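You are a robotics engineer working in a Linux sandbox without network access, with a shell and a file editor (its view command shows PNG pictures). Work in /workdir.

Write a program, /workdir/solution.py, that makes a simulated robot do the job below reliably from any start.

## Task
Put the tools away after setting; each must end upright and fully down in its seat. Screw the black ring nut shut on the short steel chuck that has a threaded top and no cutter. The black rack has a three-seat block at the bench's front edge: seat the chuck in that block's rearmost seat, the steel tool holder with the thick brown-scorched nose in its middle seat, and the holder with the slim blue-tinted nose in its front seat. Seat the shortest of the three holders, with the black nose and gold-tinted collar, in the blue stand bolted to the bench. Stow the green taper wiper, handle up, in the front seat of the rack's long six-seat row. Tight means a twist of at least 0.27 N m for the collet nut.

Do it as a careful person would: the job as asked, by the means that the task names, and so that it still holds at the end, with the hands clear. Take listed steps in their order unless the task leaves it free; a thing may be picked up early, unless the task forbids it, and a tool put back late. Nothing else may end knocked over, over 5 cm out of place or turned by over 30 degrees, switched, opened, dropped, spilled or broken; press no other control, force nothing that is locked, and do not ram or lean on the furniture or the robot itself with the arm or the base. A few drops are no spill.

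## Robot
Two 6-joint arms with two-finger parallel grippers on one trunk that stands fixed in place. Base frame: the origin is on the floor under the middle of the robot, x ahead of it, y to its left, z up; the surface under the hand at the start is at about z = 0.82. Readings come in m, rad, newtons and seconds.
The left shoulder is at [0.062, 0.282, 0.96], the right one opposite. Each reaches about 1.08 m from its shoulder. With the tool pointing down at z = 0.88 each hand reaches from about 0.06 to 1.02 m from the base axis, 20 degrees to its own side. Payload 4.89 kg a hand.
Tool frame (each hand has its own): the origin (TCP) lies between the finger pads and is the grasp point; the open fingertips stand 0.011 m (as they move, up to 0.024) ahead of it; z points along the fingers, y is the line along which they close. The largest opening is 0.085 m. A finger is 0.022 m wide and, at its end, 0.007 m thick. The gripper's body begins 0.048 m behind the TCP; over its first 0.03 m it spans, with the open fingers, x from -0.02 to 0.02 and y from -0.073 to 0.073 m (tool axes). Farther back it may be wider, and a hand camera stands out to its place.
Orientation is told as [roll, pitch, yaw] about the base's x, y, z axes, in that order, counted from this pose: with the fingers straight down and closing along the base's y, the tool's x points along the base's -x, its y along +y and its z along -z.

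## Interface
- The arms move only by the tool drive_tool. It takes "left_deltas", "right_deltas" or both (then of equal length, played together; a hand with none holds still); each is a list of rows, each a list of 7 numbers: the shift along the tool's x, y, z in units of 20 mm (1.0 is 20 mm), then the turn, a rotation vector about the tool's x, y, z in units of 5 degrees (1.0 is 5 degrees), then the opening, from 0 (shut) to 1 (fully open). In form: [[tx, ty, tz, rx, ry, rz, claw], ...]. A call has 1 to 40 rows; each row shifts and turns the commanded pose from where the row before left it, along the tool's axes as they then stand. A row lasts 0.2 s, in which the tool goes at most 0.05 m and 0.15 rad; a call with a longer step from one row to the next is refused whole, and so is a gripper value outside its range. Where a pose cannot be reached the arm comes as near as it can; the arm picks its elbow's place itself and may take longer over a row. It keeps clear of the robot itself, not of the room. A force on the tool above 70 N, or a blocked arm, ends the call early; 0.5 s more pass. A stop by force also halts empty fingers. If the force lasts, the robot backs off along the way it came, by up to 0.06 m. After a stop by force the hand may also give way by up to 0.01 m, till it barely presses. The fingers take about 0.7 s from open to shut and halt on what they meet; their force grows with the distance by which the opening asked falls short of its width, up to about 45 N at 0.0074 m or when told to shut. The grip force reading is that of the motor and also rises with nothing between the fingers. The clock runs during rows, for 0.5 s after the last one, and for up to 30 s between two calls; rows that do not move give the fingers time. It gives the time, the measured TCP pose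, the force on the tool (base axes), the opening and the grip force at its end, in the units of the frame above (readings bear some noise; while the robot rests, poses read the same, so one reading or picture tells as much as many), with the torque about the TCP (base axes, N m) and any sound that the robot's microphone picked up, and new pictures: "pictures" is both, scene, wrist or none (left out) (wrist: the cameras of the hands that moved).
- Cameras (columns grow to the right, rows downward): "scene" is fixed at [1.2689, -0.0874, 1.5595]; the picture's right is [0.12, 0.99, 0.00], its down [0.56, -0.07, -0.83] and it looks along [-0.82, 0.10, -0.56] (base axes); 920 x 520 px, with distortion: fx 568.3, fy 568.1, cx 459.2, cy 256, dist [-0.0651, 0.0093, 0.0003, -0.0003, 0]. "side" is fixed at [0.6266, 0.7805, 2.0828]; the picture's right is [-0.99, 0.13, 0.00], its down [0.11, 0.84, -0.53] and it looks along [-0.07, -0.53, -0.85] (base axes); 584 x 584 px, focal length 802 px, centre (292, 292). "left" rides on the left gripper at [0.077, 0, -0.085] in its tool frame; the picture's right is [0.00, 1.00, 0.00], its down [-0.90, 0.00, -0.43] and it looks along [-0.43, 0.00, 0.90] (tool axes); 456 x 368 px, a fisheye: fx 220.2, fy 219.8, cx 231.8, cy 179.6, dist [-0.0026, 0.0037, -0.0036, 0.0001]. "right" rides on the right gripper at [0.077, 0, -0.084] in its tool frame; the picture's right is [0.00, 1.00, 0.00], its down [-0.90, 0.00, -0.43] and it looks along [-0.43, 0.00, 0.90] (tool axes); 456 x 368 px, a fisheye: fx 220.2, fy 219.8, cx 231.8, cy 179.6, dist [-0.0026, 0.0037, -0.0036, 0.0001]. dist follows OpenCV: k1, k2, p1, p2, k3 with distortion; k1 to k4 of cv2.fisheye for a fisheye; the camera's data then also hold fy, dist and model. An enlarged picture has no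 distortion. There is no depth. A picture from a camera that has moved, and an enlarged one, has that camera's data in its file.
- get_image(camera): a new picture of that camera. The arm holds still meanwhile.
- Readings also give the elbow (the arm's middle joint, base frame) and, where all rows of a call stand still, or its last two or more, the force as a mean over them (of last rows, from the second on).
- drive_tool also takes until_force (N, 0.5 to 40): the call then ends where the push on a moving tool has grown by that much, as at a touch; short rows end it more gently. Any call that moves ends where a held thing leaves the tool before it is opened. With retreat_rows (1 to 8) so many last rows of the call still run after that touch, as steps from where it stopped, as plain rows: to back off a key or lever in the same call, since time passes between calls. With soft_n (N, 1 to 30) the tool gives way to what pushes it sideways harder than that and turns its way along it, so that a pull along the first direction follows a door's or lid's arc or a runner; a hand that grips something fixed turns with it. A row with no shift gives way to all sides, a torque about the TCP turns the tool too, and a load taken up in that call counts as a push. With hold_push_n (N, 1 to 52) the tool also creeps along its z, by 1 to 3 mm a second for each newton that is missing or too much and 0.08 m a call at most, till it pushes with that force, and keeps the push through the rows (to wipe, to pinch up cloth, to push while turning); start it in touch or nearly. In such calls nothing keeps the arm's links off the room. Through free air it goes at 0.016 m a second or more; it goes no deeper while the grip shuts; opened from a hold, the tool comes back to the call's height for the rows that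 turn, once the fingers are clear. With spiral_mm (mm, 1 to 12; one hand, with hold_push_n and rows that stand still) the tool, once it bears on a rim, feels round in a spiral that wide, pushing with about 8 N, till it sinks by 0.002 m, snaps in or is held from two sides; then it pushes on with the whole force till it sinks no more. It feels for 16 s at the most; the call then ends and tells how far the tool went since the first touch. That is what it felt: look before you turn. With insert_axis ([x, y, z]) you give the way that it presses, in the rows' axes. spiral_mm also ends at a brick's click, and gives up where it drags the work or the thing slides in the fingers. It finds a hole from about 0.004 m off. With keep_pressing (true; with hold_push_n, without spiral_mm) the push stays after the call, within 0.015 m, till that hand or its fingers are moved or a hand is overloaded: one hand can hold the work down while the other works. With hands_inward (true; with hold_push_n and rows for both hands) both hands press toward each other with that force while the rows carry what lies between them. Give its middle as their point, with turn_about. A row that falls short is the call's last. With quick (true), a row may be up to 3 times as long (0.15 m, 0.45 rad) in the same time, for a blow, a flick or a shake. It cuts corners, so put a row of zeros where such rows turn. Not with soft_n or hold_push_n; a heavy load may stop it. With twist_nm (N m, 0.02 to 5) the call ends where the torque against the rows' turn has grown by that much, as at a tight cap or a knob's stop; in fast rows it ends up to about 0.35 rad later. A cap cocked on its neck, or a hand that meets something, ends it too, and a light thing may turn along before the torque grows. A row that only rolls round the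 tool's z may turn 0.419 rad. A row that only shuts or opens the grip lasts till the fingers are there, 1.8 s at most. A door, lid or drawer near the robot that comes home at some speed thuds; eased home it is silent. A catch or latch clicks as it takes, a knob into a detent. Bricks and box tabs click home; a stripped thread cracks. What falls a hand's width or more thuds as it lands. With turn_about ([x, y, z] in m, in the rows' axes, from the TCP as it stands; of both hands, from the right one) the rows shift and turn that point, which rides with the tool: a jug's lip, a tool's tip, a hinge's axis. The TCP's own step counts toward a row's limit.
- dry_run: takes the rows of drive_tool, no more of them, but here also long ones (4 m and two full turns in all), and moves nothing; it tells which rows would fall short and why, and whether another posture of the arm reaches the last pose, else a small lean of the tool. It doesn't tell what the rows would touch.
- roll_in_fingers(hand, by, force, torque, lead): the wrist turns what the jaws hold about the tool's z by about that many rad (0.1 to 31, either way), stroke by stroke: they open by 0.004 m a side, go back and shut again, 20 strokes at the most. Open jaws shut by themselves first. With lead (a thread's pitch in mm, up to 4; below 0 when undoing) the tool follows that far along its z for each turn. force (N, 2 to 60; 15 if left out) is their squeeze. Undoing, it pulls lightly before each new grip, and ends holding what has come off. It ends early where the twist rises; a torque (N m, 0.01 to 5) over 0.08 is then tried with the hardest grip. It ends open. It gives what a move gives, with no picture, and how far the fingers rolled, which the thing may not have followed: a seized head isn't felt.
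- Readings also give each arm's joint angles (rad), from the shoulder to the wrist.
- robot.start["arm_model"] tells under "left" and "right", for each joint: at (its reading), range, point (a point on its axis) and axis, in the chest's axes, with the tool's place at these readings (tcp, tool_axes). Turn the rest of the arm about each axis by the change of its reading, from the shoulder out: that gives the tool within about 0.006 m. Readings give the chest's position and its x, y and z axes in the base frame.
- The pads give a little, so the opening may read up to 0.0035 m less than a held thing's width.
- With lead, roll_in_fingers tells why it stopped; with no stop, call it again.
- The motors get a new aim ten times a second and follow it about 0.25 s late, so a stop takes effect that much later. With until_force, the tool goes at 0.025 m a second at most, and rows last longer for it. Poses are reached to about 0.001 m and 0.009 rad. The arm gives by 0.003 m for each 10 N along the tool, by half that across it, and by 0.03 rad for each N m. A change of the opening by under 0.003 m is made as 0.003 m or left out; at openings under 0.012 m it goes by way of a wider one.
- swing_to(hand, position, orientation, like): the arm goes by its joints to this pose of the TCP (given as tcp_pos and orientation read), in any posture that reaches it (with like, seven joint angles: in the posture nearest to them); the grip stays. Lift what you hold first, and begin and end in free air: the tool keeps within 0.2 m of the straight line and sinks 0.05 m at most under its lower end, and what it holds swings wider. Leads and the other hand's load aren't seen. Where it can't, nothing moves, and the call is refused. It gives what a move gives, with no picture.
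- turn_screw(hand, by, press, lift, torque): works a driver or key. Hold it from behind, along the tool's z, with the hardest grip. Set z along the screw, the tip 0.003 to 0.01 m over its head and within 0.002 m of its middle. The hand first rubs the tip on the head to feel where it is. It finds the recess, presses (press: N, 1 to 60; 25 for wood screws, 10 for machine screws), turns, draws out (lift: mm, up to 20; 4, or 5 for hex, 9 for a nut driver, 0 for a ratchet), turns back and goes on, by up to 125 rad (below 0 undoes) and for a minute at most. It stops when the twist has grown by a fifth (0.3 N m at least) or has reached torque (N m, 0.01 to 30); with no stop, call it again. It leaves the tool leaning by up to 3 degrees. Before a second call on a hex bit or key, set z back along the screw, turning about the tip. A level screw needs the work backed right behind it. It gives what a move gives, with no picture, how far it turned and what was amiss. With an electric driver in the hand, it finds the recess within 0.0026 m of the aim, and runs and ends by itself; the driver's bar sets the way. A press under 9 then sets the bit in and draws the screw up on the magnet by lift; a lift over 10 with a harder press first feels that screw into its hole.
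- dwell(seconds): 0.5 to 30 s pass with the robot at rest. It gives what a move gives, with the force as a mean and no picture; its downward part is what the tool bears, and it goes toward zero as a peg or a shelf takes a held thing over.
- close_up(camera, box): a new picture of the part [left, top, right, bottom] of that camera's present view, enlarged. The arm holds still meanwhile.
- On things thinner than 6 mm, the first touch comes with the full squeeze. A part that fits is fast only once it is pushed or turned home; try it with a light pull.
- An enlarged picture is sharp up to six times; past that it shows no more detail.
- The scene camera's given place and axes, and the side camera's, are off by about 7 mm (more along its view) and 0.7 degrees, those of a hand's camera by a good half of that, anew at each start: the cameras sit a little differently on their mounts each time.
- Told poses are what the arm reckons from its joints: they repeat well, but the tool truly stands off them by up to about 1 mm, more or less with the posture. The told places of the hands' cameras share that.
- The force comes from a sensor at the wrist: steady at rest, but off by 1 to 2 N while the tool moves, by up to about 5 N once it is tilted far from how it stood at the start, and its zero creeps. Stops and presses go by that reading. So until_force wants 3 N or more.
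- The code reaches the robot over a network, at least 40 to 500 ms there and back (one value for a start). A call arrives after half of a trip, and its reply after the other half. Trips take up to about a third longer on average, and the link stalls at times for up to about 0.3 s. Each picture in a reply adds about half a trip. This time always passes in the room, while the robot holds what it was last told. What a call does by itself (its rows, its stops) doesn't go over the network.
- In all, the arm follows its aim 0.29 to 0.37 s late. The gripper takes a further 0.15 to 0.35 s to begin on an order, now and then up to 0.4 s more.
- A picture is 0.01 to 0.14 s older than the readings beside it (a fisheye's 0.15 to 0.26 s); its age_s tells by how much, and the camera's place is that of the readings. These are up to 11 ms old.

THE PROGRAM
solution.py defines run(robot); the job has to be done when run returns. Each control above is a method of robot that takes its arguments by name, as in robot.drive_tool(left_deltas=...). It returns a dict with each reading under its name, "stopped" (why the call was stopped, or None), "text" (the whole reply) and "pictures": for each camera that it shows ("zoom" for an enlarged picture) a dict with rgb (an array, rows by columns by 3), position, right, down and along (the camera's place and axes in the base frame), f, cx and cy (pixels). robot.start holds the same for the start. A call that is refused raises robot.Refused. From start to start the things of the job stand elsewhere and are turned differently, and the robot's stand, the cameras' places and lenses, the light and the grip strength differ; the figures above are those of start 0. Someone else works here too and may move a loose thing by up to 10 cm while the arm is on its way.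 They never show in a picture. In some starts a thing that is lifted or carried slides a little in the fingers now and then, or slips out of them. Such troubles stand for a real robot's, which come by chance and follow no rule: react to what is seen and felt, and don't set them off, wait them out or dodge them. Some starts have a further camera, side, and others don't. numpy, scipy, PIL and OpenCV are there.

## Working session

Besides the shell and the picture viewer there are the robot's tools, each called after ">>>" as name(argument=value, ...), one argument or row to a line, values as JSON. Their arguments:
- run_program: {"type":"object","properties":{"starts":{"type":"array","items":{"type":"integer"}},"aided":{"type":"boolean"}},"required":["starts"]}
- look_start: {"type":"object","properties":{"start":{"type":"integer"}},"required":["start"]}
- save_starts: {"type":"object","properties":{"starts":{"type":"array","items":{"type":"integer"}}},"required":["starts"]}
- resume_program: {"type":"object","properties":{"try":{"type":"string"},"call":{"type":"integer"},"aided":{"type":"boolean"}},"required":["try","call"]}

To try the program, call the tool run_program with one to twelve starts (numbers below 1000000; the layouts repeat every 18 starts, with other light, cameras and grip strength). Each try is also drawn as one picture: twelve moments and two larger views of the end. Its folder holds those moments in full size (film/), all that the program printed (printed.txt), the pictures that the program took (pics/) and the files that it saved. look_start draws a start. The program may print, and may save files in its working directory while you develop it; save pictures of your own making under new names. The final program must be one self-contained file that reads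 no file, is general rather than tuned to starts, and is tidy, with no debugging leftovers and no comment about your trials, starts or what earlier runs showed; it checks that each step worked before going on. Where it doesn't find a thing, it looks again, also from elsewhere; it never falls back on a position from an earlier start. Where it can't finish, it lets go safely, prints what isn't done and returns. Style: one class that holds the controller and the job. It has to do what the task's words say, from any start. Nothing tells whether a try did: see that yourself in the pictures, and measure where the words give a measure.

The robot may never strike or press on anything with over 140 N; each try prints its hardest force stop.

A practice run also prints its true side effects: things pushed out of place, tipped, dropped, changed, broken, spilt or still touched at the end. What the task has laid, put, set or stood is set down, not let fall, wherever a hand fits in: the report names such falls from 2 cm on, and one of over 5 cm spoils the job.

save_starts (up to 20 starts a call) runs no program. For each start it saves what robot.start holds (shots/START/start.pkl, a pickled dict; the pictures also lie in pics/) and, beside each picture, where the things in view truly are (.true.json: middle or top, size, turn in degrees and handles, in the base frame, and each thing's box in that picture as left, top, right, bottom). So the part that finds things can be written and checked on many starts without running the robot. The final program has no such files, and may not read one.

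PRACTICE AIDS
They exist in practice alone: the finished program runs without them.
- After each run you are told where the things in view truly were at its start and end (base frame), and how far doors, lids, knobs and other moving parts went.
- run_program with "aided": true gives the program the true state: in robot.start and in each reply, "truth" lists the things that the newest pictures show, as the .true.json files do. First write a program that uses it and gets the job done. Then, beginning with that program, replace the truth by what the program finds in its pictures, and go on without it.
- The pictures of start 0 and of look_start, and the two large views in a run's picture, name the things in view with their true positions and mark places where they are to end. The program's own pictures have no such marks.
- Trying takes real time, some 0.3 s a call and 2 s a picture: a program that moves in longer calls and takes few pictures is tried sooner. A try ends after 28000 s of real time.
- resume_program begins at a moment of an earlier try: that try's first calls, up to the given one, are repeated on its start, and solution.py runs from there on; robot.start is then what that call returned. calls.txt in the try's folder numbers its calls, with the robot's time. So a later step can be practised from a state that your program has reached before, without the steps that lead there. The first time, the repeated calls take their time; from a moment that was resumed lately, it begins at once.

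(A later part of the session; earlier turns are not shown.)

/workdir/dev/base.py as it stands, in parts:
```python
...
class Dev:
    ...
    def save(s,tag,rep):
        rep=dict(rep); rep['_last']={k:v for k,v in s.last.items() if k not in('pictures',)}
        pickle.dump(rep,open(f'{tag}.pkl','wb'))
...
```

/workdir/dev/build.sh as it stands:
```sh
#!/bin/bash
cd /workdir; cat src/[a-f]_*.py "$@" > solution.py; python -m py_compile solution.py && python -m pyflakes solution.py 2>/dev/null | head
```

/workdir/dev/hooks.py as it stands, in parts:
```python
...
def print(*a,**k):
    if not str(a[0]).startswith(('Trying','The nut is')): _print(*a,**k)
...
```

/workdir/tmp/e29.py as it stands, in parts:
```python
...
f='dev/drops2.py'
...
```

>>> run_program(
  starts=[9,10,11,12,13,14,15,16,17],
  aided=true,
)

```text
start 9: the program ran to its end; ended at 438 s after 214 calls; force stops 0; side effects: none; picture: runs/031_start9/film.png
truly, at the start (base frame, m): collet chuck middle [0.77, 0.07, 0.882], turned -90.0 degrees; taper wiper middle [0.566, 0.076, 0.873], turned 117.0 degrees; rack seat 7 top [0.52, 0.405, 1.008], turned -90.0 degrees; rack seat 3 top [0.704, 0.267, 1.008], turned -90.0 degrees; tool holder middle [0.585, -0.357, 0.907], turned -33.0 degrees; rack seat 2 top [0.599, 0.261, 1.008], turned -90.0 degrees; tool holder middle [0.584, -0.159, 0.912], turned 15.0 degrees; rack seat 1 top [0.512, 0.253, 1.008], turned -90.0 degrees; tool holder middle [0.611, -0.04, 0.897], turned -171.0 degrees; assembly stand top [0.77, 0.07, 0.832], turned -90.0 degrees; collet nut middle [0.67, -0.15, 0.831], turned -90.0 degrees; tube cap middle [0.75, -0.27, 0.906], turned -90.0 degrees; 12 mm end mill middle [0.77, -0.111, 0.869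], turned -70.0 degrees
truly, at the end (base frame, m): collet chuck middle [0.704, 0.266, 1.057], turned -86.0 degrees; taper wiper middle [0.52, 0.405, 1.064], turned 127.0 degrees; rack seat 7 top [0.52, 0.405, 1.008], turned -90.0 degrees; rack seat 3 top [0.704, 0.267, 1.008], turned -90.0 degrees; tool holder middle [0.6, 0.262, 1.095], turned 38.0 degrees; rack seat 2 top [0.599, 0.261, 1.008], turned -90.0 degrees; tool holder middle [0.512, 0.253, 1.1], turned 75.0 degrees; rack seat 1 top [0.512, 0.253, 1.008], turned -90.0 degrees; tool holder middle [0.77, 0.07, 0.91], turned -171.0 degrees; assembly stand top [0.77, 0.07, 0.832], turned -90.0 degrees
All is put away.
T0.48

start 10: the program ran to its end; ended at 446 s after 210 calls; force stops 0; side effects: none; picture: runs/031_start10/film.png
truly, at the start (base frame, m): collet chuck middle [0.77, 0.07, 0.882], turned -90.0 degrees; taper wiper middle [0.472, 0.047, 0.873], turned -160.0 degrees; rack seat 7 top [0.52, 0.405, 1.008], turned -90.0 degrees; rack seat 3 top [0.704, 0.267, 1.008], turned -90.0 degrees; tool holder middle [0.574, -0.359, 0.907], turned 108.0 degrees; rack seat 2 top [0.599, 0.261, 1.008], turned -90.0 degrees; tool holder middle [0.572, -0.183, 0.912], turned 57.0 degrees; rack seat 1 top [0.512, 0.253, 1.008], turned -90.0 degrees; tool holder middle [0.62, -0.049, 0.897], turned -136.0 degrees; assembly stand top [0.77, 0.07, 0.832], turned -90.0 degrees
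truly, at the end (base frame, m): collet chuck middle [0.704, 0.267, 1.057], turned -96.0 degrees; taper wiper middle [0.52, 0.405, 1.064], turned -150.0 degrees; rack seat 7 top [0.52, 0.405, 1.008], turned -90.0 degrees; rack seat 3 top [0.704, 0.267, 1.008], turned -90.0 degrees; tool holder middle [0.599, 0.261, 1.095], turned -171.0 degrees; rack seat 2 top [0.599, 0.261, 1.008], turned -90.0 degrees; tool holder middle [0.512, 0.254, 1.1], turned 117.0 degrees; rack seat 1 top [0.512, 0.253, 1.008], turned -90.0 degrees; tool holder middle [0.771, 0.07, 0.91], turned -137.0 degrees; assembly stand top [0.77, 0.07, 0.832], turned -90.0 degrees
All is put away.
T0.48

start 11: the program ran to its end; ended at 457 s after 225 calls; force stops 0; side effects: none; picture: runs/031_start11/film.png
truly, at the start (base frame, m): collet chuck middle [0.77, 0.07, 0.882], turned -90.0 degrees; taper wiper middle [0.626, 0.04, 0.873], turned -117.0 degrees; rack seat 7 top [0.52, 0.405, 1.008], turned -90.0 degrees; rack seat 3 top [0.704, 0.267, 1.008], turned -90.0 degrees; tool holder middle [0.57, -0.405, 0.907], turned 85.0 degrees; rack seat 2 top [0.599, 0.261, 1.008], turned -90.0 degrees; tool holder middle [0.569, -0.158, 0.912], turned 138.0 degrees; rack seat 1 top [0.512, 0.253, 1.008], turned -90.0 degrees; tool holder middle [0.527, -0.043, 0.897], turned -177.0 degrees; assembly stand top [0.77, 0.07, 0.832], turned -90.0 degrees
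truly, at the end (base frame, m): collet chuck middle [0.704, 0.266, 1.057], turned -111.0 degrees; taper wiper middle [0.52, 0.405, 1.064], turned -98.0 degrees; rack seat 7 top [0.52, 0.405, 1.008], turned -90.0 degrees; rack seat 3 top [0.704, 0.267, 1.008], turned -90.0 degrees; tool holder middle [0.599, 0.261, 1.095], turned 175.0 degrees; rack seat 2 top [0.599, 0.261, 1.008], turned -90.0 degrees; tool holder middle [0.512, 0.253, 1.1], turned -162.0 degrees; rack seat 1 top [0.512, 0.253, 1.008], turned -90.0 degrees; tool holder middle [0.77, 0.07, 0.91], turned -177.0 degrees; assembly stand top [0.77, 0.07, 0.832], turned -90.0 degrees
All is put away.
T0.48

start 12: the program ran to its end; ended at 481 s after 219 calls; force stops 0; side effects: none; picture: runs/031_start12/film.png
truly, at the start (base frame, m): collet chuck middle [0.72, 0.02, 0.882], turned -90.0 degrees; taper wiper middle [0.562, 0.041, 0.873], turned 104.0 degrees; rack seat 7 top [0.47, 0.355, 1.008], turned -90.0 degrees; rack seat 3 top [0.654, 0.217, 1.008], turned -90.0 degrees; tool holder middle [0.545, -0.413, 0.907], turned 136.0 degrees; rack seat 2 top [0.549, 0.211, 1.008], turned -90.0 degrees; tool holder middle [0.534, -0.239, 0.912], turned 174.0 degrees; rack seat 1 top [0.462, 0.203, 1.008], turned -90.0 degrees; tool holder middle [0.518, -0.129, 0.897], turned -83.0 degrees; assembly stand top [0.72, 0.02, 0.832], turned -90.0 degrees
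truly, at the end (base frame, m): collet chuck middle [0.654, 0.217, 1.057], turned -103.0 degrees; taper wiper middle [0.471, 0.355, 1.064], turned 104.0 degrees; rack seat 7 top [0.47, 0.355, 1.008], turned -90.0 degrees; rack seat 3 top [0.654, 0.217, 1.008], turned -90.0 degrees; tool holder middle [0.549, 0.211, 1.095], turned -134.0 degrees; rack seat 2 top [0.549, 0.211, 1.008], turned -90.0 degrees; tool holder middle [0.463, 0.203, 1.1], turned -116.0 degrees; rack seat 1 top [0.462, 0.203, 1.008], turned -90.0 degrees; tool holder middle [0.721, 0.02, 0.91], turned -33.0 degrees; assembly stand top [0.72, 0.02, 0.832], turned -90.0 degrees
truly, parts that move: bench scale tare button slides from 0 (shut) to 2 (open) mm: -0 at the start, -0 to -0 on the way, -0 at the end
All is put away.
T0.47

start 13: the program ran to its end; ended at 457 s after 228 calls; force stops 0; side effects: none; picture: runs/031_start13/film.png
truly, at the start (base frame, m): collet chuck middle [0.72, 0.12, 0.882], turned -90.0 degrees; taper wiper middle [0.435, 0.091, 0.873], turned 160.0 degrees; rack seat 7 top [0.47, 0.455, 1.008], turned -90.0 degrees; rack seat 3 top [0.654, 0.317, 1.008], turned -90.0 degrees; tool holder middle [0.532, -0.368, 0.907], turned 164.0 degrees; rack seat 2 top [0.549, 0.311, 1.008], turned -90.0 degrees; tool holder middle [0.519, -0.125, 0.912], turned -124.0 degrees; rack seat 1 top [0.462, 0.303, 1.008], turned -90.0 degrees; tool holder middle [0.561, 0.0, 0.897], turned 139.0 degrees; assembly stand top [0.72, 0.12, 0.832], turned -90.0 degrees; tube cap middle [0.7, -0.22, 0.906], turned -90.0 degrees; collet nut middle [0.62, -0.1, 0.831], turned -90.0 degrees; end mill tube middle [0.7, -0.22, 0.866], turned -90.0 degrees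; 12 mm end mill middle [0.72, -0.099, 0.869], turned -50.0 degrees
truly, at the end (base frame, m): collet chuck middle [0.654, 0.317, 1.057], turned -83.0 degrees; taper wiper middle [0.47, 0.455, 1.064], turned 177.0 degrees; rack seat 7 top [0.47, 0.455, 1.008], turned -90.0 degrees; rack seat 3 top [0.654, 0.317, 1.008], turned -90.0 degrees; tool holder middle [0.549, 0.311, 1.095], turned -98.0 degrees; rack seat 2 top [0.549, 0.311, 1.008], turned -90.0 degrees; tool holder middle [0.462, 0.303, 1.1], turned -64.0 degrees; rack seat 1 top [0.462, 0.303, 1.008], turned -90.0 degrees; tool holder middle [0.72, 0.12, 0.91], turned 138.0 degrees; assembly stand top [0.72, 0.12, 0.832], turned -90.0 degrees
All is put away.
T0.44; #185 taper wiper has moved; wiper moved 0.08

start 14: the program ran to its end; ended at 439 s after 216 calls; force stops 0; side effects: none; picture: runs/031_start14/film.png
truly, at the start (base frame, m): collet chuck middle [0.72, 0.07, 0.882], turned -90.0 degrees; taper wiper middle [0.423, 0.074, 0.873], turned 126.0 degrees; rack seat 7 top [0.47, 0.405, 1.008], turned -90.0 degrees; rack seat 3 top [0.654, 0.267, 1.008], turned -90.0 degrees; tool holder middle [0.513, -0.399, 0.907], turned -165.0 degrees; rack seat 2 top [0.549, 0.261, 1.008], turned -90.0 degrees; tool holder middle [0.505, -0.195, 0.912], turned 11.0 degrees; rack seat 1 top [0.462, 0.253, 1.008], turned -90.0 degrees; tool holder middle [0.542, -0.061, 0.897], turned 128.0 degrees; assembly stand top [0.72, 0.07, 0.832], turned -90.0 degrees
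truly, at the end (base frame, m): collet chuck middle [0.655, 0.267, 1.057], turned -103.0 degrees; taper wiper middle [0.47, 0.405, 1.064], turned 126.0 degrees; rack seat 7 top [0.47, 0.405, 1.008], turned -90.0 degrees; rack seat 3 top [0.654, 0.267, 1.008], turned -90.0 degrees; tool holder middle [0.549, 0.261, 1.095], turned -75.0 degrees; rack seat 2 top [0.549, 0.261, 1.008], turned -90.0 degrees; tool holder middle [0.462, 0.254, 1.1], turned 80.0 degrees; rack seat 1 top [0.462, 0.253, 1.008], turned -90.0 degrees; tool holder middle [0.72, 0.07, 0.91], turned 127.0 degrees; assembly stand top [0.72, 0.07, 0.832], turned -90.0 degrees
All is put away.
T0.46

start 15: the program ran to its end; ended at 817 s after 368 calls; force stops 0; side effects: none; picture: runs/031_start15/film.png
truly, at the start (base frame, m): collet chuck middle [0.72, 0.07, 0.882], turned -90.0 degrees; taper wiper middle [0.485, 0.068, 0.873], turned -127.0 degrees; rack seat 7 top [0.47, 0.405, 1.008], turned -90.0 degrees; rack seat 3 top [0.654, 0.267, 1.008], turned -90.0 degrees; tool holder middle [0.531, -0.422, 0.907], turned 161.0 degrees; rack seat 2 top [0.549, 0.261, 1.008], turned -90.0 degrees; tool holder middle [0.521, -0.184, 0.912], turned 120.0 degrees; rack seat 1 top [0.462, 0.253, 1.008], turned -90.0 degrees; tool holder middle [0.53, -0.06, 0.897], turned -87.0 degrees; assembly stand top [0.72, 0.07, 0.832], turned -90.0 degrees; tube cap middle [0.7, -0.27, 0.906], turned -90.0 degrees; collet nut middle [0.62, -0.15, 0.831], turned -90.0 degrees; 12 mm end mill middle [0.72, -0.149, 0.869], turned -50.0 degrees; end mill tube middle [0.7, -0.27, 0.866], turned -90.0 degrees; 12 mm end mill middle [0.72, -0.111, 0.869], turned -70.0 degrees
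truly, at the end (base frame, m): collet chuck middle [0.654, 0.266, 1.057], turned -106.0 degrees; taper wiper middle [0.47, 0.405, 1.064], turned -76.0 degrees; rack seat 7 top [0.47, 0.405, 1.008], turned -90.0 degrees; rack seat 3 top [0.654, 0.267, 1.008], turned -90.0 degrees; tool holder middle [0.549, 0.262, 1.095], turned -110.0 degrees; rack seat 2 top [0.549, 0.261, 1.008], turned -90.0 degrees; tool holder middle [0.462, 0.253, 1.1], turned 167.0 degrees; rack seat 1 top [0.462, 0.253, 1.008], turned -90.0 degrees; tool holder middle [0.72, 0.07, 0.91], turned -76.0 degrees; assembly stand top [0.72, 0.07, 0.832], turned -90.0 degrees
All is put away.
T0.48; #145 blue-nosed holder slipped; blue@84; #260 taper wiper slipped; wiper@90; wiper@103; #303 taper wiper slipped; wiper@77

start 16: the program ran to its end; ended at 465 s after 211 calls; force stops 0; side effects: none; picture: runs/031_start16/film.png
truly, at the start (base frame, m): collet chuck middle [0.77, 0.07, 0.882], turned -90.0 degrees; taper wiper middle [0.631, 0.092, 0.873], turned 47.0 degrees; rack seat 7 top [0.52, 0.405, 1.008], turned -90.0 degrees; rack seat 3 top [0.704, 0.267, 1.008], turned -90.0 degrees; tool holder middle [0.579, -0.354, 0.907], turned -122.0 degrees; rack seat 2 top [0.599, 0.261, 1.008], turned -90.0 degrees; tool holder middle [0.561, -0.153, 0.912], turned 13.0 degrees; rack seat 1 top [0.512, 0.253, 1.008], turned -90.0 degrees; tool holder middle [0.582, -0.048, 0.897], turned -152.0 degrees; assembly stand top [0.77, 0.07, 0.832], turned -90.0 degrees
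truly, at the end (base frame, m): collet chuck middle [0.704, 0.266, 1.057], turned -84.0 degrees; taper wiper middle [0.521, 0.405, 1.064], turned 47.0 degrees; rack seat 7 top [0.52, 0.405, 1.008], turned -90.0 degrees; rack seat 3 top [0.704, 0.267, 1.008], turned -90.0 degrees; tool holder middle [0.599, 0.262, 1.095], turned -51.0 degrees; rack seat 2 top [0.599, 0.261, 1.008], turned -90.0 degrees; tool holder middle [0.513, 0.254, 1.1], turned 79.0 degrees; rack seat 1 top [0.512, 0.253, 1.008], turned -90.0 degrees; tool holder middle [0.771, 0.07, 0.91], turned -152.0 degrees; assembly stand top [0.77, 0.07, 0.832], turned -90.0 degrees
All is put away.
T0.43

start 17: the program ran to its end; ended at 516 s after 233 calls; force stops 0; side effects: none; picture: runs/031_start17/film.png
truly, at the start (base frame, m): collet chuck middle [0.77, 0.02, 0.882], turned -90.0 degrees; taper wiper middle [0.655, -0.036, 0.873], turned -84.0 degrees; rack seat 7 top [0.52, 0.355, 1.008], turned -90.0 degrees; rack seat 3 top [0.704, 0.217, 1.008], turned -90.0 degrees; tool holder middle [0.593, -0.328, 0.907], turned -135.0 degrees; rack seat 2 top [0.599, 0.211, 1.008], turned -90.0 degrees; tool holder middle [0.59, -0.2, 0.912], turned 66.0 degrees; rack seat 1 top [0.512, 0.203, 1.008], turned -90.0 degrees; tool holder middle [0.545, -0.092, 0.897], turned -25.0 degrees; assembly stand top [0.77, 0.02, 0.832], turned -90.0 degrees
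truly, at the end (base frame, m): collet chuck middle [0.704, 0.217, 1.057], turned -94.0 degrees; taper wiper middle [0.52, 0.355, 1.064], turned -79.0 degrees; rack seat 7 top [0.52, 0.355, 1.008], turned -90.0 degrees; rack seat 3 top [0.704, 0.217, 1.008], turned -90.0 degrees; tool holder middle [0.599, 0.212, 1.095], turned -68.0 degrees; rack seat 2 top [0.599, 0.211, 1.008], turned -90.0 degrees; tool holder middle [0.512, 0.204, 1.1], turned 115.0 degrees; rack seat 1 top [0.512, 0.203, 1.008], turned -90.0 degrees; tool holder middle [0.769, 0.02, 0.91], turned -15.0 degrees; assembly stand top [0.77, 0.02, 0.832], turned -90.0 degrees
All is put away.
T0.41; #190 taper wiper has moved; wiper moved 0.06
```

```bash
cd /workdir && dev/build.sh && cp solution.py tmp/final_032.py && wc -l solution.py && awk 'length>120' solution.py | wc -l && grep -n -i -E "truth|pickle|open\(|debug|import |print\(" solution.py; python -m pyflakes solution.py; md5sum solution.py
```

```text
1647 solution.py
0
2:from itertools import product
3:from types import SimpleNamespace
5:import cv2
6:import numpy as np
7:from scipy.spatial import cKDTree
8:from scipy.spatial.transform import Rotation
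1606:            print('The nut is shut with a twist of %.2f N m.' % twist)
1625:                print('Trying again: %s.' % why)
1643:        print('\n'.join('Not done: %s (%s).' % item for item in undone.items() if item[1]) or 'All is put away.')
5b8b7e73ed2d095597ceaa50bde9f76b  solution.py
python3.13: No module named pyflakes
```

>>> run_program(
  starts=[134,135,136,137,138,139,140,141,142,143,144,145],
)

```text
start 134: the program ran to its end; ended at 448 s after 215 calls; force stops 0; side effects: none; picture: runs/032_start134/film.png
truly, at the start (base frame, m): collet chuck middle [0.77, 0.07, 0.882], turned -90.0 degrees; taper wiper middle [0.505, 0.082, 0.873], turned -140.0 degrees; rack seat 7 top [0.52, 0.405, 1.008], turned -90.0 degrees; rack seat 3 top [0.704, 0.267, 1.008], turned -90.0 degrees; tool holder middle [0.582, -0.286, 0.907], turned 110.0 degrees; rack seat 2 top [0.599, 0.261, 1.008], turned -90.0 degrees; tool holder middle [0.57, -0.17, 0.912], turned -176.0 degrees; rack seat 1 top [0.512, 0.253, 1.008], turned -90.0 degrees; tool holder middle [0.576, -0.076, 0.897], turned -10.0 degrees; assembly stand top [0.77, 0.07, 0.832], turned -90.0 degrees; collet nut middle [0.67, -0.15, 0.831], turned -90.0 degrees; tube cap middle [0.75, -0.27, 0.906], turned -90.0 degrees
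truly, at the end (base frame, m): collet chuck middle [0.703, 0.267, 1.057], turned -87.0 degrees; taper wiper middle [0.52, 0.405, 1.064], turned -130.0 degrees; rack seat 7 top [0.52, 0.405, 1.008], turned -90.0 degrees; rack seat 3 top [0.704, 0.267, 1.008], turned -90.0 degrees; tool holder middle [0.599, 0.261, 1.095], turned 170.0 degrees; rack seat 2 top [0.599, 0.261, 1.008], turned -90.0 degrees; tool holder middle [0.512, 0.253, 1.1], turned -116.0 degrees; rack seat 1 top [0.512, 0.253, 1.008], turned -90.0 degrees; tool holder middle [0.771, 0.07, 0.91], turned -10.0 degrees; assembly stand top [0.77, 0.07, 0.832], turned -90.0 degrees
The nut is shut with a twist of 0.48 N m.
All is put away.

start 135: the program ran to its end; ended at 493 s after 257 calls; force stops 0; side effects: none; picture: runs/032_start135/film.png
truly, at the start (base frame, m): collet chuck middle [0.77, 0.07, 0.882], turned -90.0 degrees; taper wiper middle [0.566, 0.076, 0.873], turned 117.0 degrees; rack seat 7 top [0.52, 0.405, 1.008], turned -90.0 degrees; rack seat 3 top [0.704, 0.267, 1.008], turned -90.0 degrees; tool holder middle [0.585, -0.357, 0.907], turned -33.0 degrees; rack seat 2 top [0.599, 0.261, 1.008], turned -90.0 degrees; tool holder middle [0.584, -0.159, 0.912], turned 15.0 degrees; rack seat 1 top [0.512, 0.253, 1.008], turned -90.0 degrees; tool holder middle [0.611, -0.04, 0.897], turned -171.0 degrees; assembly stand top [0.77, 0.07, 0.832], turned -90.0 degrees
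truly, at the end (base frame, m): collet chuck middle [0.703, 0.266, 1.057], turned -87.0 degrees; taper wiper middle [0.52, 0.405, 1.064], turned 127.0 degrees; rack seat 7 top [0.52, 0.405, 1.008], turned -90.0 degrees; rack seat 3 top [0.704, 0.267, 1.008], turned -90.0 degrees; tool holder middle [0.599, 0.262, 1.095], turned 38.0 degrees; rack seat 2 top [0.599, 0.261, 1.008], turned -90.0 degrees; tool holder middle [0.513, 0.254, 1.1], turned 17.0 degrees; rack seat 1 top [0.512, 0.253, 1.008], turned -90.0 degrees; tool holder middle [0.77, 0.069, 0.91], turned -171.0 degrees; assembly stand top [0.77, 0.07, 0.832], turned -90.0 degrees
The nut is shut with a twist of 0.43 N m.
Trying again: the blue-nosed holder slipped in the fingers.
Trying again: the blue-nosed holder slid in the fingers.
All is put away.

start 136: the program ran to its end; ended at 585 s after 261 calls; force stops 0; side effects: none; picture: runs/032_start136/film.png
truly, at the start (base frame, m): collet chuck middle [0.77, 0.07, 0.882], turned -90.0 degrees; taper wiper middle [0.472, 0.047, 0.873], turned -160.0 degrees; rack seat 7 top [0.52, 0.405, 1.008], turned -90.0 degrees; rack seat 3 top [0.704, 0.267, 1.008], turned -90.0 degrees; tool holder middle [0.574, -0.359, 0.907], turned 108.0 degrees; rack seat 2 top [0.599, 0.261, 1.008], turned -90.0 degrees; tool holder middle [0.572, -0.183, 0.912], turned 57.0 degrees; rack seat 1 top [0.512, 0.253, 1.008], turned -90.0 degrees; tool holder middle [0.62, -0.049, 0.897], turned -137.0 degrees; assembly stand top [0.77, 0.07, 0.832], turned -90.0 degrees
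truly, at the end (base frame, m): collet chuck middle [0.704, 0.267, 1.057], turned -87.0 degrees; taper wiper middle [0.52, 0.405, 1.064], turned -142.0 degrees; rack seat 7 top [0.52, 0.405, 1.008], turned -90.0 degrees; rack seat 3 top [0.704, 0.267, 1.008], turned -90.0 degrees; tool holder middle [0.6, 0.261, 1.095], turned -170.0 degrees; rack seat 2 top [0.599, 0.261, 1.008], turned -90.0 degrees; tool holder middle [0.512, 0.254, 1.1], turned 116.0 degrees; rack seat 1 top [0.512, 0.253, 1.008], turned -90.0 degrees; tool holder middle [0.77, 0.07, 0.91], turned -137.0 degrees; assembly stand top [0.77, 0.07, 0.832], turned -90.0 degrees
Trying again: the collet nut slipped in the fingers.
The nut is shut with a twist of 0.43 N m.
Trying again: the brown-nosed holder slipped in the fingers.
Trying again: the taper wiper has moved.
All is put away.

start 137: the program ran to its end; ended at 447 s after 218 calls; force stops 0; side effects: none; picture: runs/032_start137/film.png
truly, at the start (base frame, m): collet chuck middle [0.77, 0.07, 0.882], turned -90.0 degrees; taper wiper middle [0.626, 0.04, 0.873], turned -117.0 degrees; rack seat 7 top [0.52, 0.405, 1.008], turned -90.0 degrees; rack seat 3 top [0.704, 0.267, 1.008], turned -90.0 degrees; tool holder middle [0.57, -0.405, 0.907], turned 85.0 degrees; rack seat 2 top [0.599, 0.261, 1.008], turned -90.0 degrees; tool holder middle [0.569, -0.158, 0.912], turned 138.0 degrees; rack seat 1 top [0.512, 0.253, 1.008], turned -90.0 degrees; tool holder middle [0.527, -0.043, 0.897], turned -176.0 degrees; assembly stand top [0.77, 0.07, 0.832], turned -90.0 degrees
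truly, at the end (base frame, m): collet chuck middle [0.704, 0.267, 1.057], turned -84.0 degrees; taper wiper middle [0.52, 0.405, 1.064], turned -98.0 degrees; rack seat 7 top [0.52, 0.405, 1.008], turned -90.0 degrees; rack seat 3 top [0.704, 0.267, 1.008], turned -90.0 degrees; tool holder middle [0.599, 0.261, 1.095], turned 175.0 degrees; rack seat 2 top [0.599, 0.261, 1.008], turned -90.0 degrees; tool holder middle [0.513, 0.254, 1.1], turned -162.0 degrees; rack seat 1 top [0.512, 0.253, 1.008], turned -90.0 degrees; tool holder middle [0.771, 0.07, 0.91], turned -177.0 degrees; assembly stand top [0.77, 0.07, 0.832], turned -90.0 degrees
The nut is shut with a twist of 0.49 N m.
All is put away.

start 138: the program ran to its end; ended at 493 s after 219 calls; force stops 0; side effects: none; picture: runs/032_start138/film.png
truly, at the start (base frame, m): collet chuck middle [0.72, 0.02, 0.882], turned -90.0 degrees; taper wiper middle [0.562, 0.041, 0.873], turned 104.0 degrees; rack seat 7 top [0.47, 0.355, 1.008], turned -90.0 degrees; rack seat 3 top [0.654, 0.217, 1.008], turned -90.0 degrees; tool holder middle [0.545, -0.413, 0.907], turned 137.0 degrees; rack seat 2 top [0.549, 0.211, 1.008], turned -90.0 degrees; tool holder middle [0.534, -0.239, 0.912], turned 174.0 degrees; rack seat 1 top [0.462, 0.203, 1.008], turned -90.0 degrees; tool holder middle [0.518, -0.129, 0.897], turned -83.0 degrees; assembly stand top [0.72, 0.02, 0.832], turned -90.0 degrees
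truly, at the end (base frame, m): collet chuck middle [0.653, 0.217, 1.057], turned -95.0 degrees; taper wiper middle [0.47, 0.355, 1.064], turned 113.0 degrees; rack seat 7 top [0.47, 0.355, 1.008], turned -90.0 degrees; rack seat 3 top [0.654, 0.217, 1.008], turned -90.0 degrees; tool holder middle [0.549, 0.212, 1.095], turned -133.0 degrees; rack seat 2 top [0.549, 0.211, 1.008], turned -90.0 degrees; tool holder middle [0.462, 0.204, 1.1], turned -116.0 degrees; rack seat 1 top [0.462, 0.203, 1.008], turned -90.0 degrees; tool holder middle [0.72, 0.021, 0.91], turned -32.0 degrees; assembly stand top [0.72, 0.02, 0.832], turned -90.0 degrees
The nut is shut with a twist of 0.42 N m.
All is put away.

start 139: the program ran to its end; ended at 544 s after 232 calls; force stops 0; side effects: none; picture: runs/032_start139/film.png
truly, at the start (base frame, m): collet chuck middle [0.72, 0.12, 0.882], turned -90.0 degrees; taper wiper middle [0.435, 0.091, 0.873], turned 160.0 degrees; rack seat 7 top [0.47, 0.455, 1.008], turned -90.0 degrees; rack seat 3 top [0.654, 0.317, 1.008], turned -90.0 degrees; tool holder middle [0.532, -0.368, 0.907], turned 164.0 degrees; rack seat 2 top [0.549, 0.311, 1.008], turned -90.0 degrees; tool holder middle [0.519, -0.125, 0.912], turned -124.0 degrees; rack seat 1 top [0.462, 0.303, 1.008], turned -90.0 degrees; tool holder middle [0.561, 0.0, 0.897], turned 139.0 degrees; assembly stand top [0.72, 0.12, 0.832], turned -90.0 degrees
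truly, at the end (base frame, m): collet chuck middle [0.655, 0.317, 1.057], turned -95.0 degrees; taper wiper middle [0.47, 0.455, 1.064], turned -154.0 degrees; rack seat 7 top [0.47, 0.455, 1.008], turned -90.0 degrees; rack seat 3 top [0.654, 0.317, 1.008], turned -90.0 degrees; tool holder middle [0.55, 0.311, 1.095], turned -96.0 degrees; rack seat 2 top [0.549, 0.311, 1.008], turned -90.0 degrees; tool holder middle [0.462, 0.303, 1.1], turned -64.0 degrees; rack seat 1 top [0.462, 0.303, 1.008], turned -90.0 degrees; tool holder middle [0.72, 0.12, 0.91], turned 138.0 degrees; assembly stand top [0.72, 0.12, 0.832], turned -90.0 degrees
The nut is shut with a twist of 0.50 N m.
Trying again: the taper wiper has moved.
All is put away.

start 140: the program ran to its end; ended at 676 s after 307 calls; force stops 0; side effects: none; picture: runs/032_start140/film.png
truly, at the start (base frame, m): collet chuck middle [0.72, 0.07, 0.882], turned -90.0 degrees; taper wiper middle [0.423, 0.074, 0.873], turned 126.0 degrees; rack seat 7 top [0.47, 0.405, 1.008], turned -90.0 degrees; rack seat 3 top [0.654, 0.267, 1.008], turned -90.0 degrees; tool holder middle [0.513, -0.399, 0.907], turned -165.0 degrees; rack seat 2 top [0.549, 0.261, 1.008], turned -90.0 degrees; tool holder middle [0.505, -0.195, 0.912], turned 11.0 degrees; rack seat 1 top [0.462, 0.253, 1.008], turned -90.0 degrees; tool holder middle [0.542, -0.061, 0.897], turned 127.0 degrees; assembly stand top [0.72, 0.07, 0.832], turned -90.0 degrees
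truly, at the end (base frame, m): collet chuck middle [0.654, 0.267, 1.057], turned -98.0 degrees; taper wiper middle [0.471, 0.405, 1.064], turned 126.0 degrees; rack seat 7 top [0.47, 0.405, 1.008], turned -90.0 degrees; rack seat 3 top [0.654, 0.267, 1.008], turned -90.0 degrees; tool holder middle [0.549, 0.261, 1.095], turned -50.0 degrees; rack seat 2 top [0.549, 0.261, 1.008], turned -90.0 degrees; tool holder middle [0.462, 0.253, 1.1], turned 80.0 degrees; rack seat 1 top [0.462, 0.253, 1.008], turned -90.0 degrees; tool holder middle [0.72, 0.069, 0.91], turned 127.0 degrees; assembly stand top [0.72, 0.07, 0.832], turned -90.0 degrees
truly, parts that move: measure button slides from 0 (shut) to 4 (open) mm: -0 at the start, -0 to -0 on the way, -0 at the end; runout button slides from 0 (shut) to 4 (open) mm: -0 at the start, -0 to -0 on the way, -0 at the end
Trying again: the collet nut slipped in the fingers.
Trying again: the collet nut slipped in the fingers.
The nut is shut with a twist of 0.51 N m.
Trying again: the brown-nosed holder slipped in the fingers.
Trying again: the brown-nosed holder slipped in the fingers.
All is put away.

start 141: the program ran to its end; ended at 533 s after 214 calls; force stops 0; side effects: none; picture: runs/032_start141/film.png
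truly, at the start (base frame, m): collet chuck middle [0.72, 0.07, 0.882], turned -90.0 degrees; taper wiper middle [0.485, 0.068, 0.873], turned -127.0 degrees; rack seat 7 top [0.47, 0.405, 1.008], turned -90.0 degrees; rack seat 3 top [0.654, 0.267, 1.008], turned -90.0 degrees; tool holder middle [0.531, -0.422, 0.907], turned 161.0 degrees; rack seat 2 top [0.549, 0.261, 1.008], turned -90.0 degrees; tool holder middle [0.521, -0.184, 0.912], turned 120.0 degrees; rack seat 1 top [0.462, 0.253, 1.008], turned -90.0 degrees; tool holder middle [0.53, -0.06, 0.897], turned -87.0 degrees; assembly stand top [0.72, 0.07, 0.832], turned -90.0 degrees; tube cap middle [0.7, -0.27, 0.906], turned -90.0 degrees; collet nut middle [0.62, -0.15, 0.831], turned -90.0 degrees; 12 mm end mill middle [0.72, -0.149, 0.869], turned -50.0 degrees
truly, at the end (base frame, m): collet chuck middle [0.654, 0.267, 1.057], turned -86.0 degrees; taper wiper middle [0.47, 0.405, 1.064], turned -97.0 degrees; rack seat 7 top [0.47, 0.405, 1.008], turned -90.0 degrees; rack seat 3 top [0.654, 0.267, 1.008], turned -90.0 degrees; tool holder middle [0.549, 0.262, 1.095], turned -109.0 degrees; rack seat 2 top [0.549, 0.261, 1.008], turned -90.0 degrees; tool holder middle [0.462, 0.254, 1.1], turned -169.0 degrees; rack seat 1 top [0.462, 0.253, 1.008], turned -90.0 degrees; tool holder middle [0.72, 0.07, 0.91], turned -77.0 degrees; assembly stand top [0.72, 0.07, 0.832], turned -90.0 degrees
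The nut is shut with a twist of 0.42 N m.
All is put away.

start 142: the program ran to its end; ended at 453 s after 212 calls; force stops 0; side effects: none; picture: runs/032_start142/film.png
truly, at the start (base frame, m): collet chuck middle [0.77, 0.07, 0.882], turned -90.0 degrees; taper wiper middle [0.631, 0.092, 0.873], turned 47.0 degrees; rack seat 7 top [0.52, 0.405, 1.008], turned -90.0 degrees; rack seat 3 top [0.704, 0.267, 1.008], turned -90.0 degrees; tool holder middle [0.579, -0.354, 0.907], turned -122.0 degrees; rack seat 2 top [0.599, 0.261, 1.008], turned -90.0 degrees; tool holder middle [0.561, -0.153, 0.912], turned 13.0 degrees; rack seat 1 top [0.512, 0.253, 1.008], turned -90.0 degrees; tool holder middle [0.582, -0.048, 0.897], turned -152.0 degrees; assembly stand top [0.77, 0.07, 0.832], turned -90.0 degrees; collet nut middle [0.67, -0.15, 0.831], turned -90.0 degrees; tube cap middle [0.75, -0.27, 0.906], turned -90.0 degrees; 12 mm end mill middle [0.77, -0.111, 0.869], turned -70.0 degrees; 12 mm end mill middle [0.77, -0.073, 0.869], turned -90.0 degrees
truly, at the end (base frame, m): collet chuck middle [0.704, 0.266, 1.057], turned -82.0 degrees; taper wiper middle [0.52, 0.404, 1.064], turned 47.0 degrees; rack seat 7 top [0.52, 0.405, 1.008], turned -90.0 degrees; rack seat 3 top [0.704, 0.267, 1.008], turned -90.0 degrees; tool holder middle [0.599, 0.261, 1.095], turned -51.0 degrees; rack seat 2 top [0.599, 0.261, 1.008], turned -90.0 degrees; tool holder middle [0.513, 0.254, 1.1], turned 74.0 degrees; rack seat 1 top [0.512, 0.253, 1.008], turned -90.0 degrees; tool holder middle [0.77, 0.069, 0.91], turned -152.0 degrees; assembly stand top [0.77, 0.07, 0.832], turned -90.0 degrees
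The nut is shut with a twist of 0.47 N m.
All is put away.

start 143: the program ran to its end; ended at 583 s after 282 calls; force stops 0; side effects: none; picture: runs/032_start143/film.png
truly, at the start (base frame, m): collet chuck middle [0.77, 0.02, 0.882], turned -90.0 degrees; taper wiper middle [0.655, -0.036, 0.873], turned -84.0 degrees; rack seat 7 top [0.52, 0.355, 1.008], turned -90.0 degrees; rack seat 3 top [0.704, 0.217, 1.008], turned -90.0 degrees; tool holder middle [0.593, -0.328, 0.907], turned -135.0 degrees; rack seat 2 top [0.599, 0.211, 1.008], turned -90.0 degrees; tool holder middle [0.59, -0.2, 0.912], turned 66.0 degrees; rack seat 1 top [0.512, 0.203, 1.008], turned -90.0 degrees; tool holder middle [0.545, -0.092, 0.897], turned -25.0 degrees; assembly stand top [0.77, 0.02, 0.832], turned -90.0 degrees; collet nut middle [0.67, -0.2, 0.831], turned -90.0 degrees
truly, at the end (base frame, m): collet chuck middle [0.704, 0.216, 1.057], turned -100.0 degrees; taper wiper middle [0.52, 0.355, 1.064], turned -33.0 degrees; rack seat 7 top [0.52, 0.355, 1.008], turned -90.0 degrees; rack seat 3 top [0.704, 0.217, 1.008], turned -90.0 degrees; tool holder middle [0.599, 0.211, 1.095], turned -67.0 degrees; rack seat 2 top [0.599, 0.211, 1.008], turned -90.0 degrees; tool holder middle [0.512, 0.204, 1.1], turned 116.0 degrees; rack seat 1 top [0.512, 0.203, 1.008], turned -90.0 degrees; tool holder middle [0.77, 0.02, 0.91], turned -16.0 degrees; assembly stand top [0.77, 0.02, 0.832], turned -90.0 degrees
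The nut is shut with a twist of 0.48 N m.
Trying again: the taper wiper slipped in the fingers.
All is put away.

start 144: the program ran to its end; ended at 477 s after 228 calls; force stops 0; side effects: none; picture: runs/032_start144/film.png
truly, at the start (base frame, m): collet chuck middle [0.72, 0.12, 0.882], turned -90.0 degrees; taper wiper middle [0.467, 0.138, 0.873], turned 21.0 degrees; rack seat 7 top [0.47, 0.455, 1.008], turned -90.0 degrees; rack seat 3 top [0.654, 0.317, 1.008], turned -90.0 degrees; tool holder middle [0.523, -0.378, 0.907], turned 161.0 degrees; rack seat 2 top [0.549, 0.311, 1.008], turned -90.0 degrees; tool holder middle [0.513, -0.161, 0.912], turned 80.0 degrees; rack seat 1 top [0.462, 0.303, 1.008], turned -90.0 degrees; tool holder middle [0.546, 0.008, 0.897], turned 134.0 degrees; assembly stand top [0.72, 0.12, 0.832], turned -90.0 degrees
truly, at the end (base frame, m): collet chuck middle [0.653, 0.316, 1.057], turned -85.0 degrees; taper wiper middle [0.47, 0.455, 1.064], turned 31.0 degrees; rack seat 7 top [0.47, 0.455, 1.008], turned -90.0 degrees; rack seat 3 top [0.654, 0.317, 1.008], turned -90.0 degrees; tool holder middle [0.549, 0.311, 1.095], turned -109.0 degrees; rack seat 2 top [0.549, 0.311, 1.008], turned -90.0 degrees; tool holder middle [0.462, 0.304, 1.1], turned 140.0 degrees; rack seat 1 top [0.462, 0.303, 1.008], turned -90.0 degrees; tool holder middle [0.72, 0.12, 0.91], turned 133.0 degrees; assembly stand top [0.72, 0.12, 0.832], turned -90.0 degrees
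The nut is shut with a twist of 0.48 N m.
Trying again: the chuck slipped in the fingers.
All is put away.

start 145: the program ran to its end; ended at 677 s after 267 calls; force stops 0; side effects: none; picture: runs/032_start145/film.png
truly, at the start (base frame, m): collet chuck middle [0.72, 0.02, 0.882], turned -90.0 degrees; taper wiper middle [0.615, 0.004, 0.873], turned 161.0 degrees; rack seat 7 top [0.47, 0.355, 1.008], turned -90.0 degrees; rack seat 3 top [0.654, 0.217, 1.008], turned -90.0 degrees; tool holder middle [0.523, -0.465, 0.907], turned 117.0 degrees; rack seat 2 top [0.549, 0.211, 1.008], turned -90.0 degrees; tool holder middle [0.506, -0.244, 0.912], turned -88.0 degrees; rack seat 1 top [0.462, 0.203, 1.008], turned -90.0 degrees; tool holder middle [0.495, -0.11, 0.897], turned -90.0 degrees; assembly stand top [0.72, 0.02, 0.832], turned -90.0 degrees
truly, at the end (base frame, m): collet chuck middle [0.654, 0.217, 1.057], turned -79.0 degrees; taper wiper middle [0.47, 0.355, 1.064], turned 35.0 degrees; rack seat 7 top [0.47, 0.355, 1.008], turned -90.0 degrees; rack seat 3 top [0.654, 0.217, 1.008], turned -90.0 degrees; tool holder middle [0.549, 0.211, 1.095], turned -143.0 degrees; rack seat 2 top [0.549, 0.211, 1.008], turned -90.0 degrees; tool holder middle [0.462, 0.203, 1.1], turned -20.0 degrees; rack seat 1 top [0.462, 0.203, 1.008], turned -90.0 degrees; tool holder middle [0.719, 0.02, 0.91], turned -96.0 degrees; assembly stand top [0.72, 0.02, 0.832], turned -90.0 degrees
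truly, parts that move: bench scale tare button slides from 0 (shut) to 2 (open) mm: -0 at the start, -0 to -0 on the way, -0 at the end
The nut is shut with a twist of 0.41 N m.
Trying again: the taper wiper slipped in the fingers.
All is put away.
```

```bash
cd /workdir && ls runs/032_start144/film | head -20 && python - <<'EOF'
from PIL import Image, ImageDraw
import glob
tiles=[]
for s in range(134,146):
    fs=sorted(glob.glob(f'runs/032_start{s}/film/*'))
    fs=[f for f in fs if f.endswith(('.png','.jpg'))]
    print(s,fs[-3:])
EOF
```

```text
00_0s.png
01_28s.png
02_46s.png
03_68s.png
04_104s.png
05_136s.png
06_168s.png
07_213s.png
08_267s.png
09_333s.png
10_395s.png
11_477s.png
134 ['runs/032_start134/film/09_318s.png', 'runs/032_start134/film/10_377s.png', 'runs/032_start134/film/11_448s.png']
135 ['runs/032_start135/film/09_335s.png', 'runs/032_start135/film/10_416s.png', 'runs/032_start135/film/11_493s.png']
136 ['runs/032_start136/film/09_399s.png', 'runs/032_start136/film/10_496s.png', 'runs/032_start136/film/11_585s.png']
137 ['runs/032_start137/film/09_310s.png', 'runs/032_start137/film/10_366s.png', 'runs/032_start137/film/11_447s.png']
138 ['runs/032_start138/film/09_333s.png', 'runs/032_start138/film/10_395s.png', 'runs/032_start138/film/11_493s.png']
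139 ['runs/032_start139/film/09_352s.png', 'runs/032_start139/film/10_443s.png', 'runs/032_start139/film/11_544s.png']
140 ['runs/032_start140/film/09_442s.png', 'runs/032_start140/film/10_552s.png', 'runs/032_start140/film/11_676s.png']
141 ['runs/032_start141/film/09_355s.png', 'runs/032_start141/film/10_445s.png', 'runs/032_start141/film/11_533s.png']
142 ['runs/032_start142/film/09_312s.png', 'runs/032_start142/film/10_370s.png', 'runs/032_start142/film/11_453s.png']
143 ['runs/032_start143/film/09_393s.png', 'runs/032_start143/film/10_487s.png', 'runs/032_start143/film/11_583s.png']
144 ['runs/032_start144/film/09_333s.png', 'runs/032_start144/film/10_395s.png', 'runs/032_start144/film/11_477s.png']
145 ['runs/032_start145/film/09_444s.png', 'runs/032_start145/film/10_553s.png', 'runs/032_start145/film/11_677s.png']
```

View /workdir/runs/032_start144/film.png

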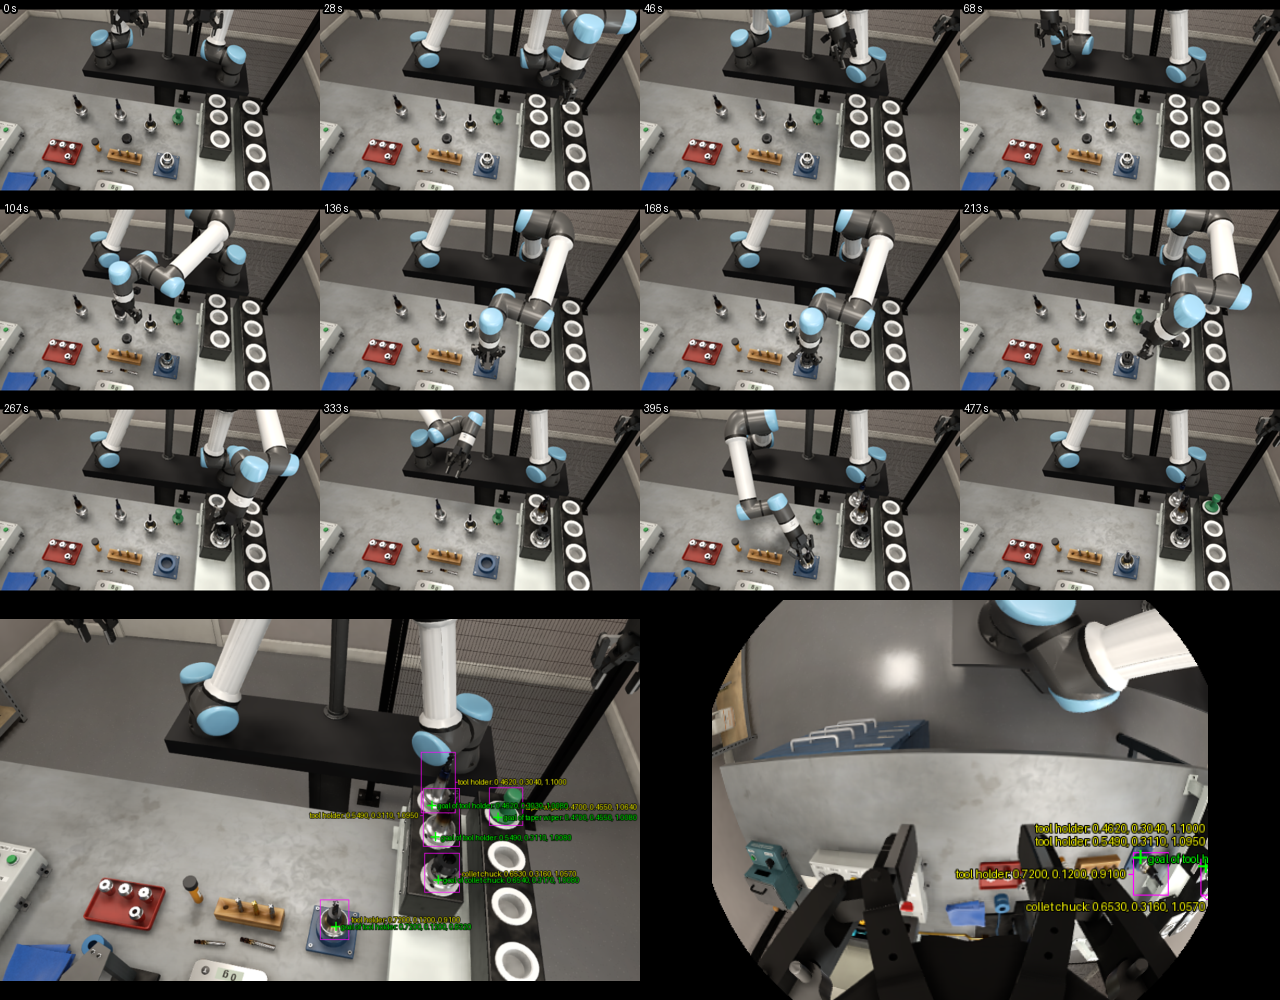

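```bash
cd /workdir && python - <<'EOF'
from PIL import Image, ImageDraw
import glob
W,H=420,330
M=Image.new('RGB',(W*4,H*3))
for k,s in enumerate(range(134,146)):
    f=sorted(glob.glob(f'runs/032_start{s}/film/11_*'))[0]
    im=Image.open(f).convert('RGB'); w,h=im.size
    c=im.crop((int(w*0.36),int(h*0.33),int(w*0.36+h*0.67*W/H),h)).resize((W,H),Image.LANCZOS)
    ImageDraw.Draw(c).text((4,4),str(s),fill=(255,255,0))
    M.paste(c,((k%4)*W,(k//4)*H))
print(im.size)
M.save('tmp/end032.png')
EOF
```

```text
(640, 400)
```

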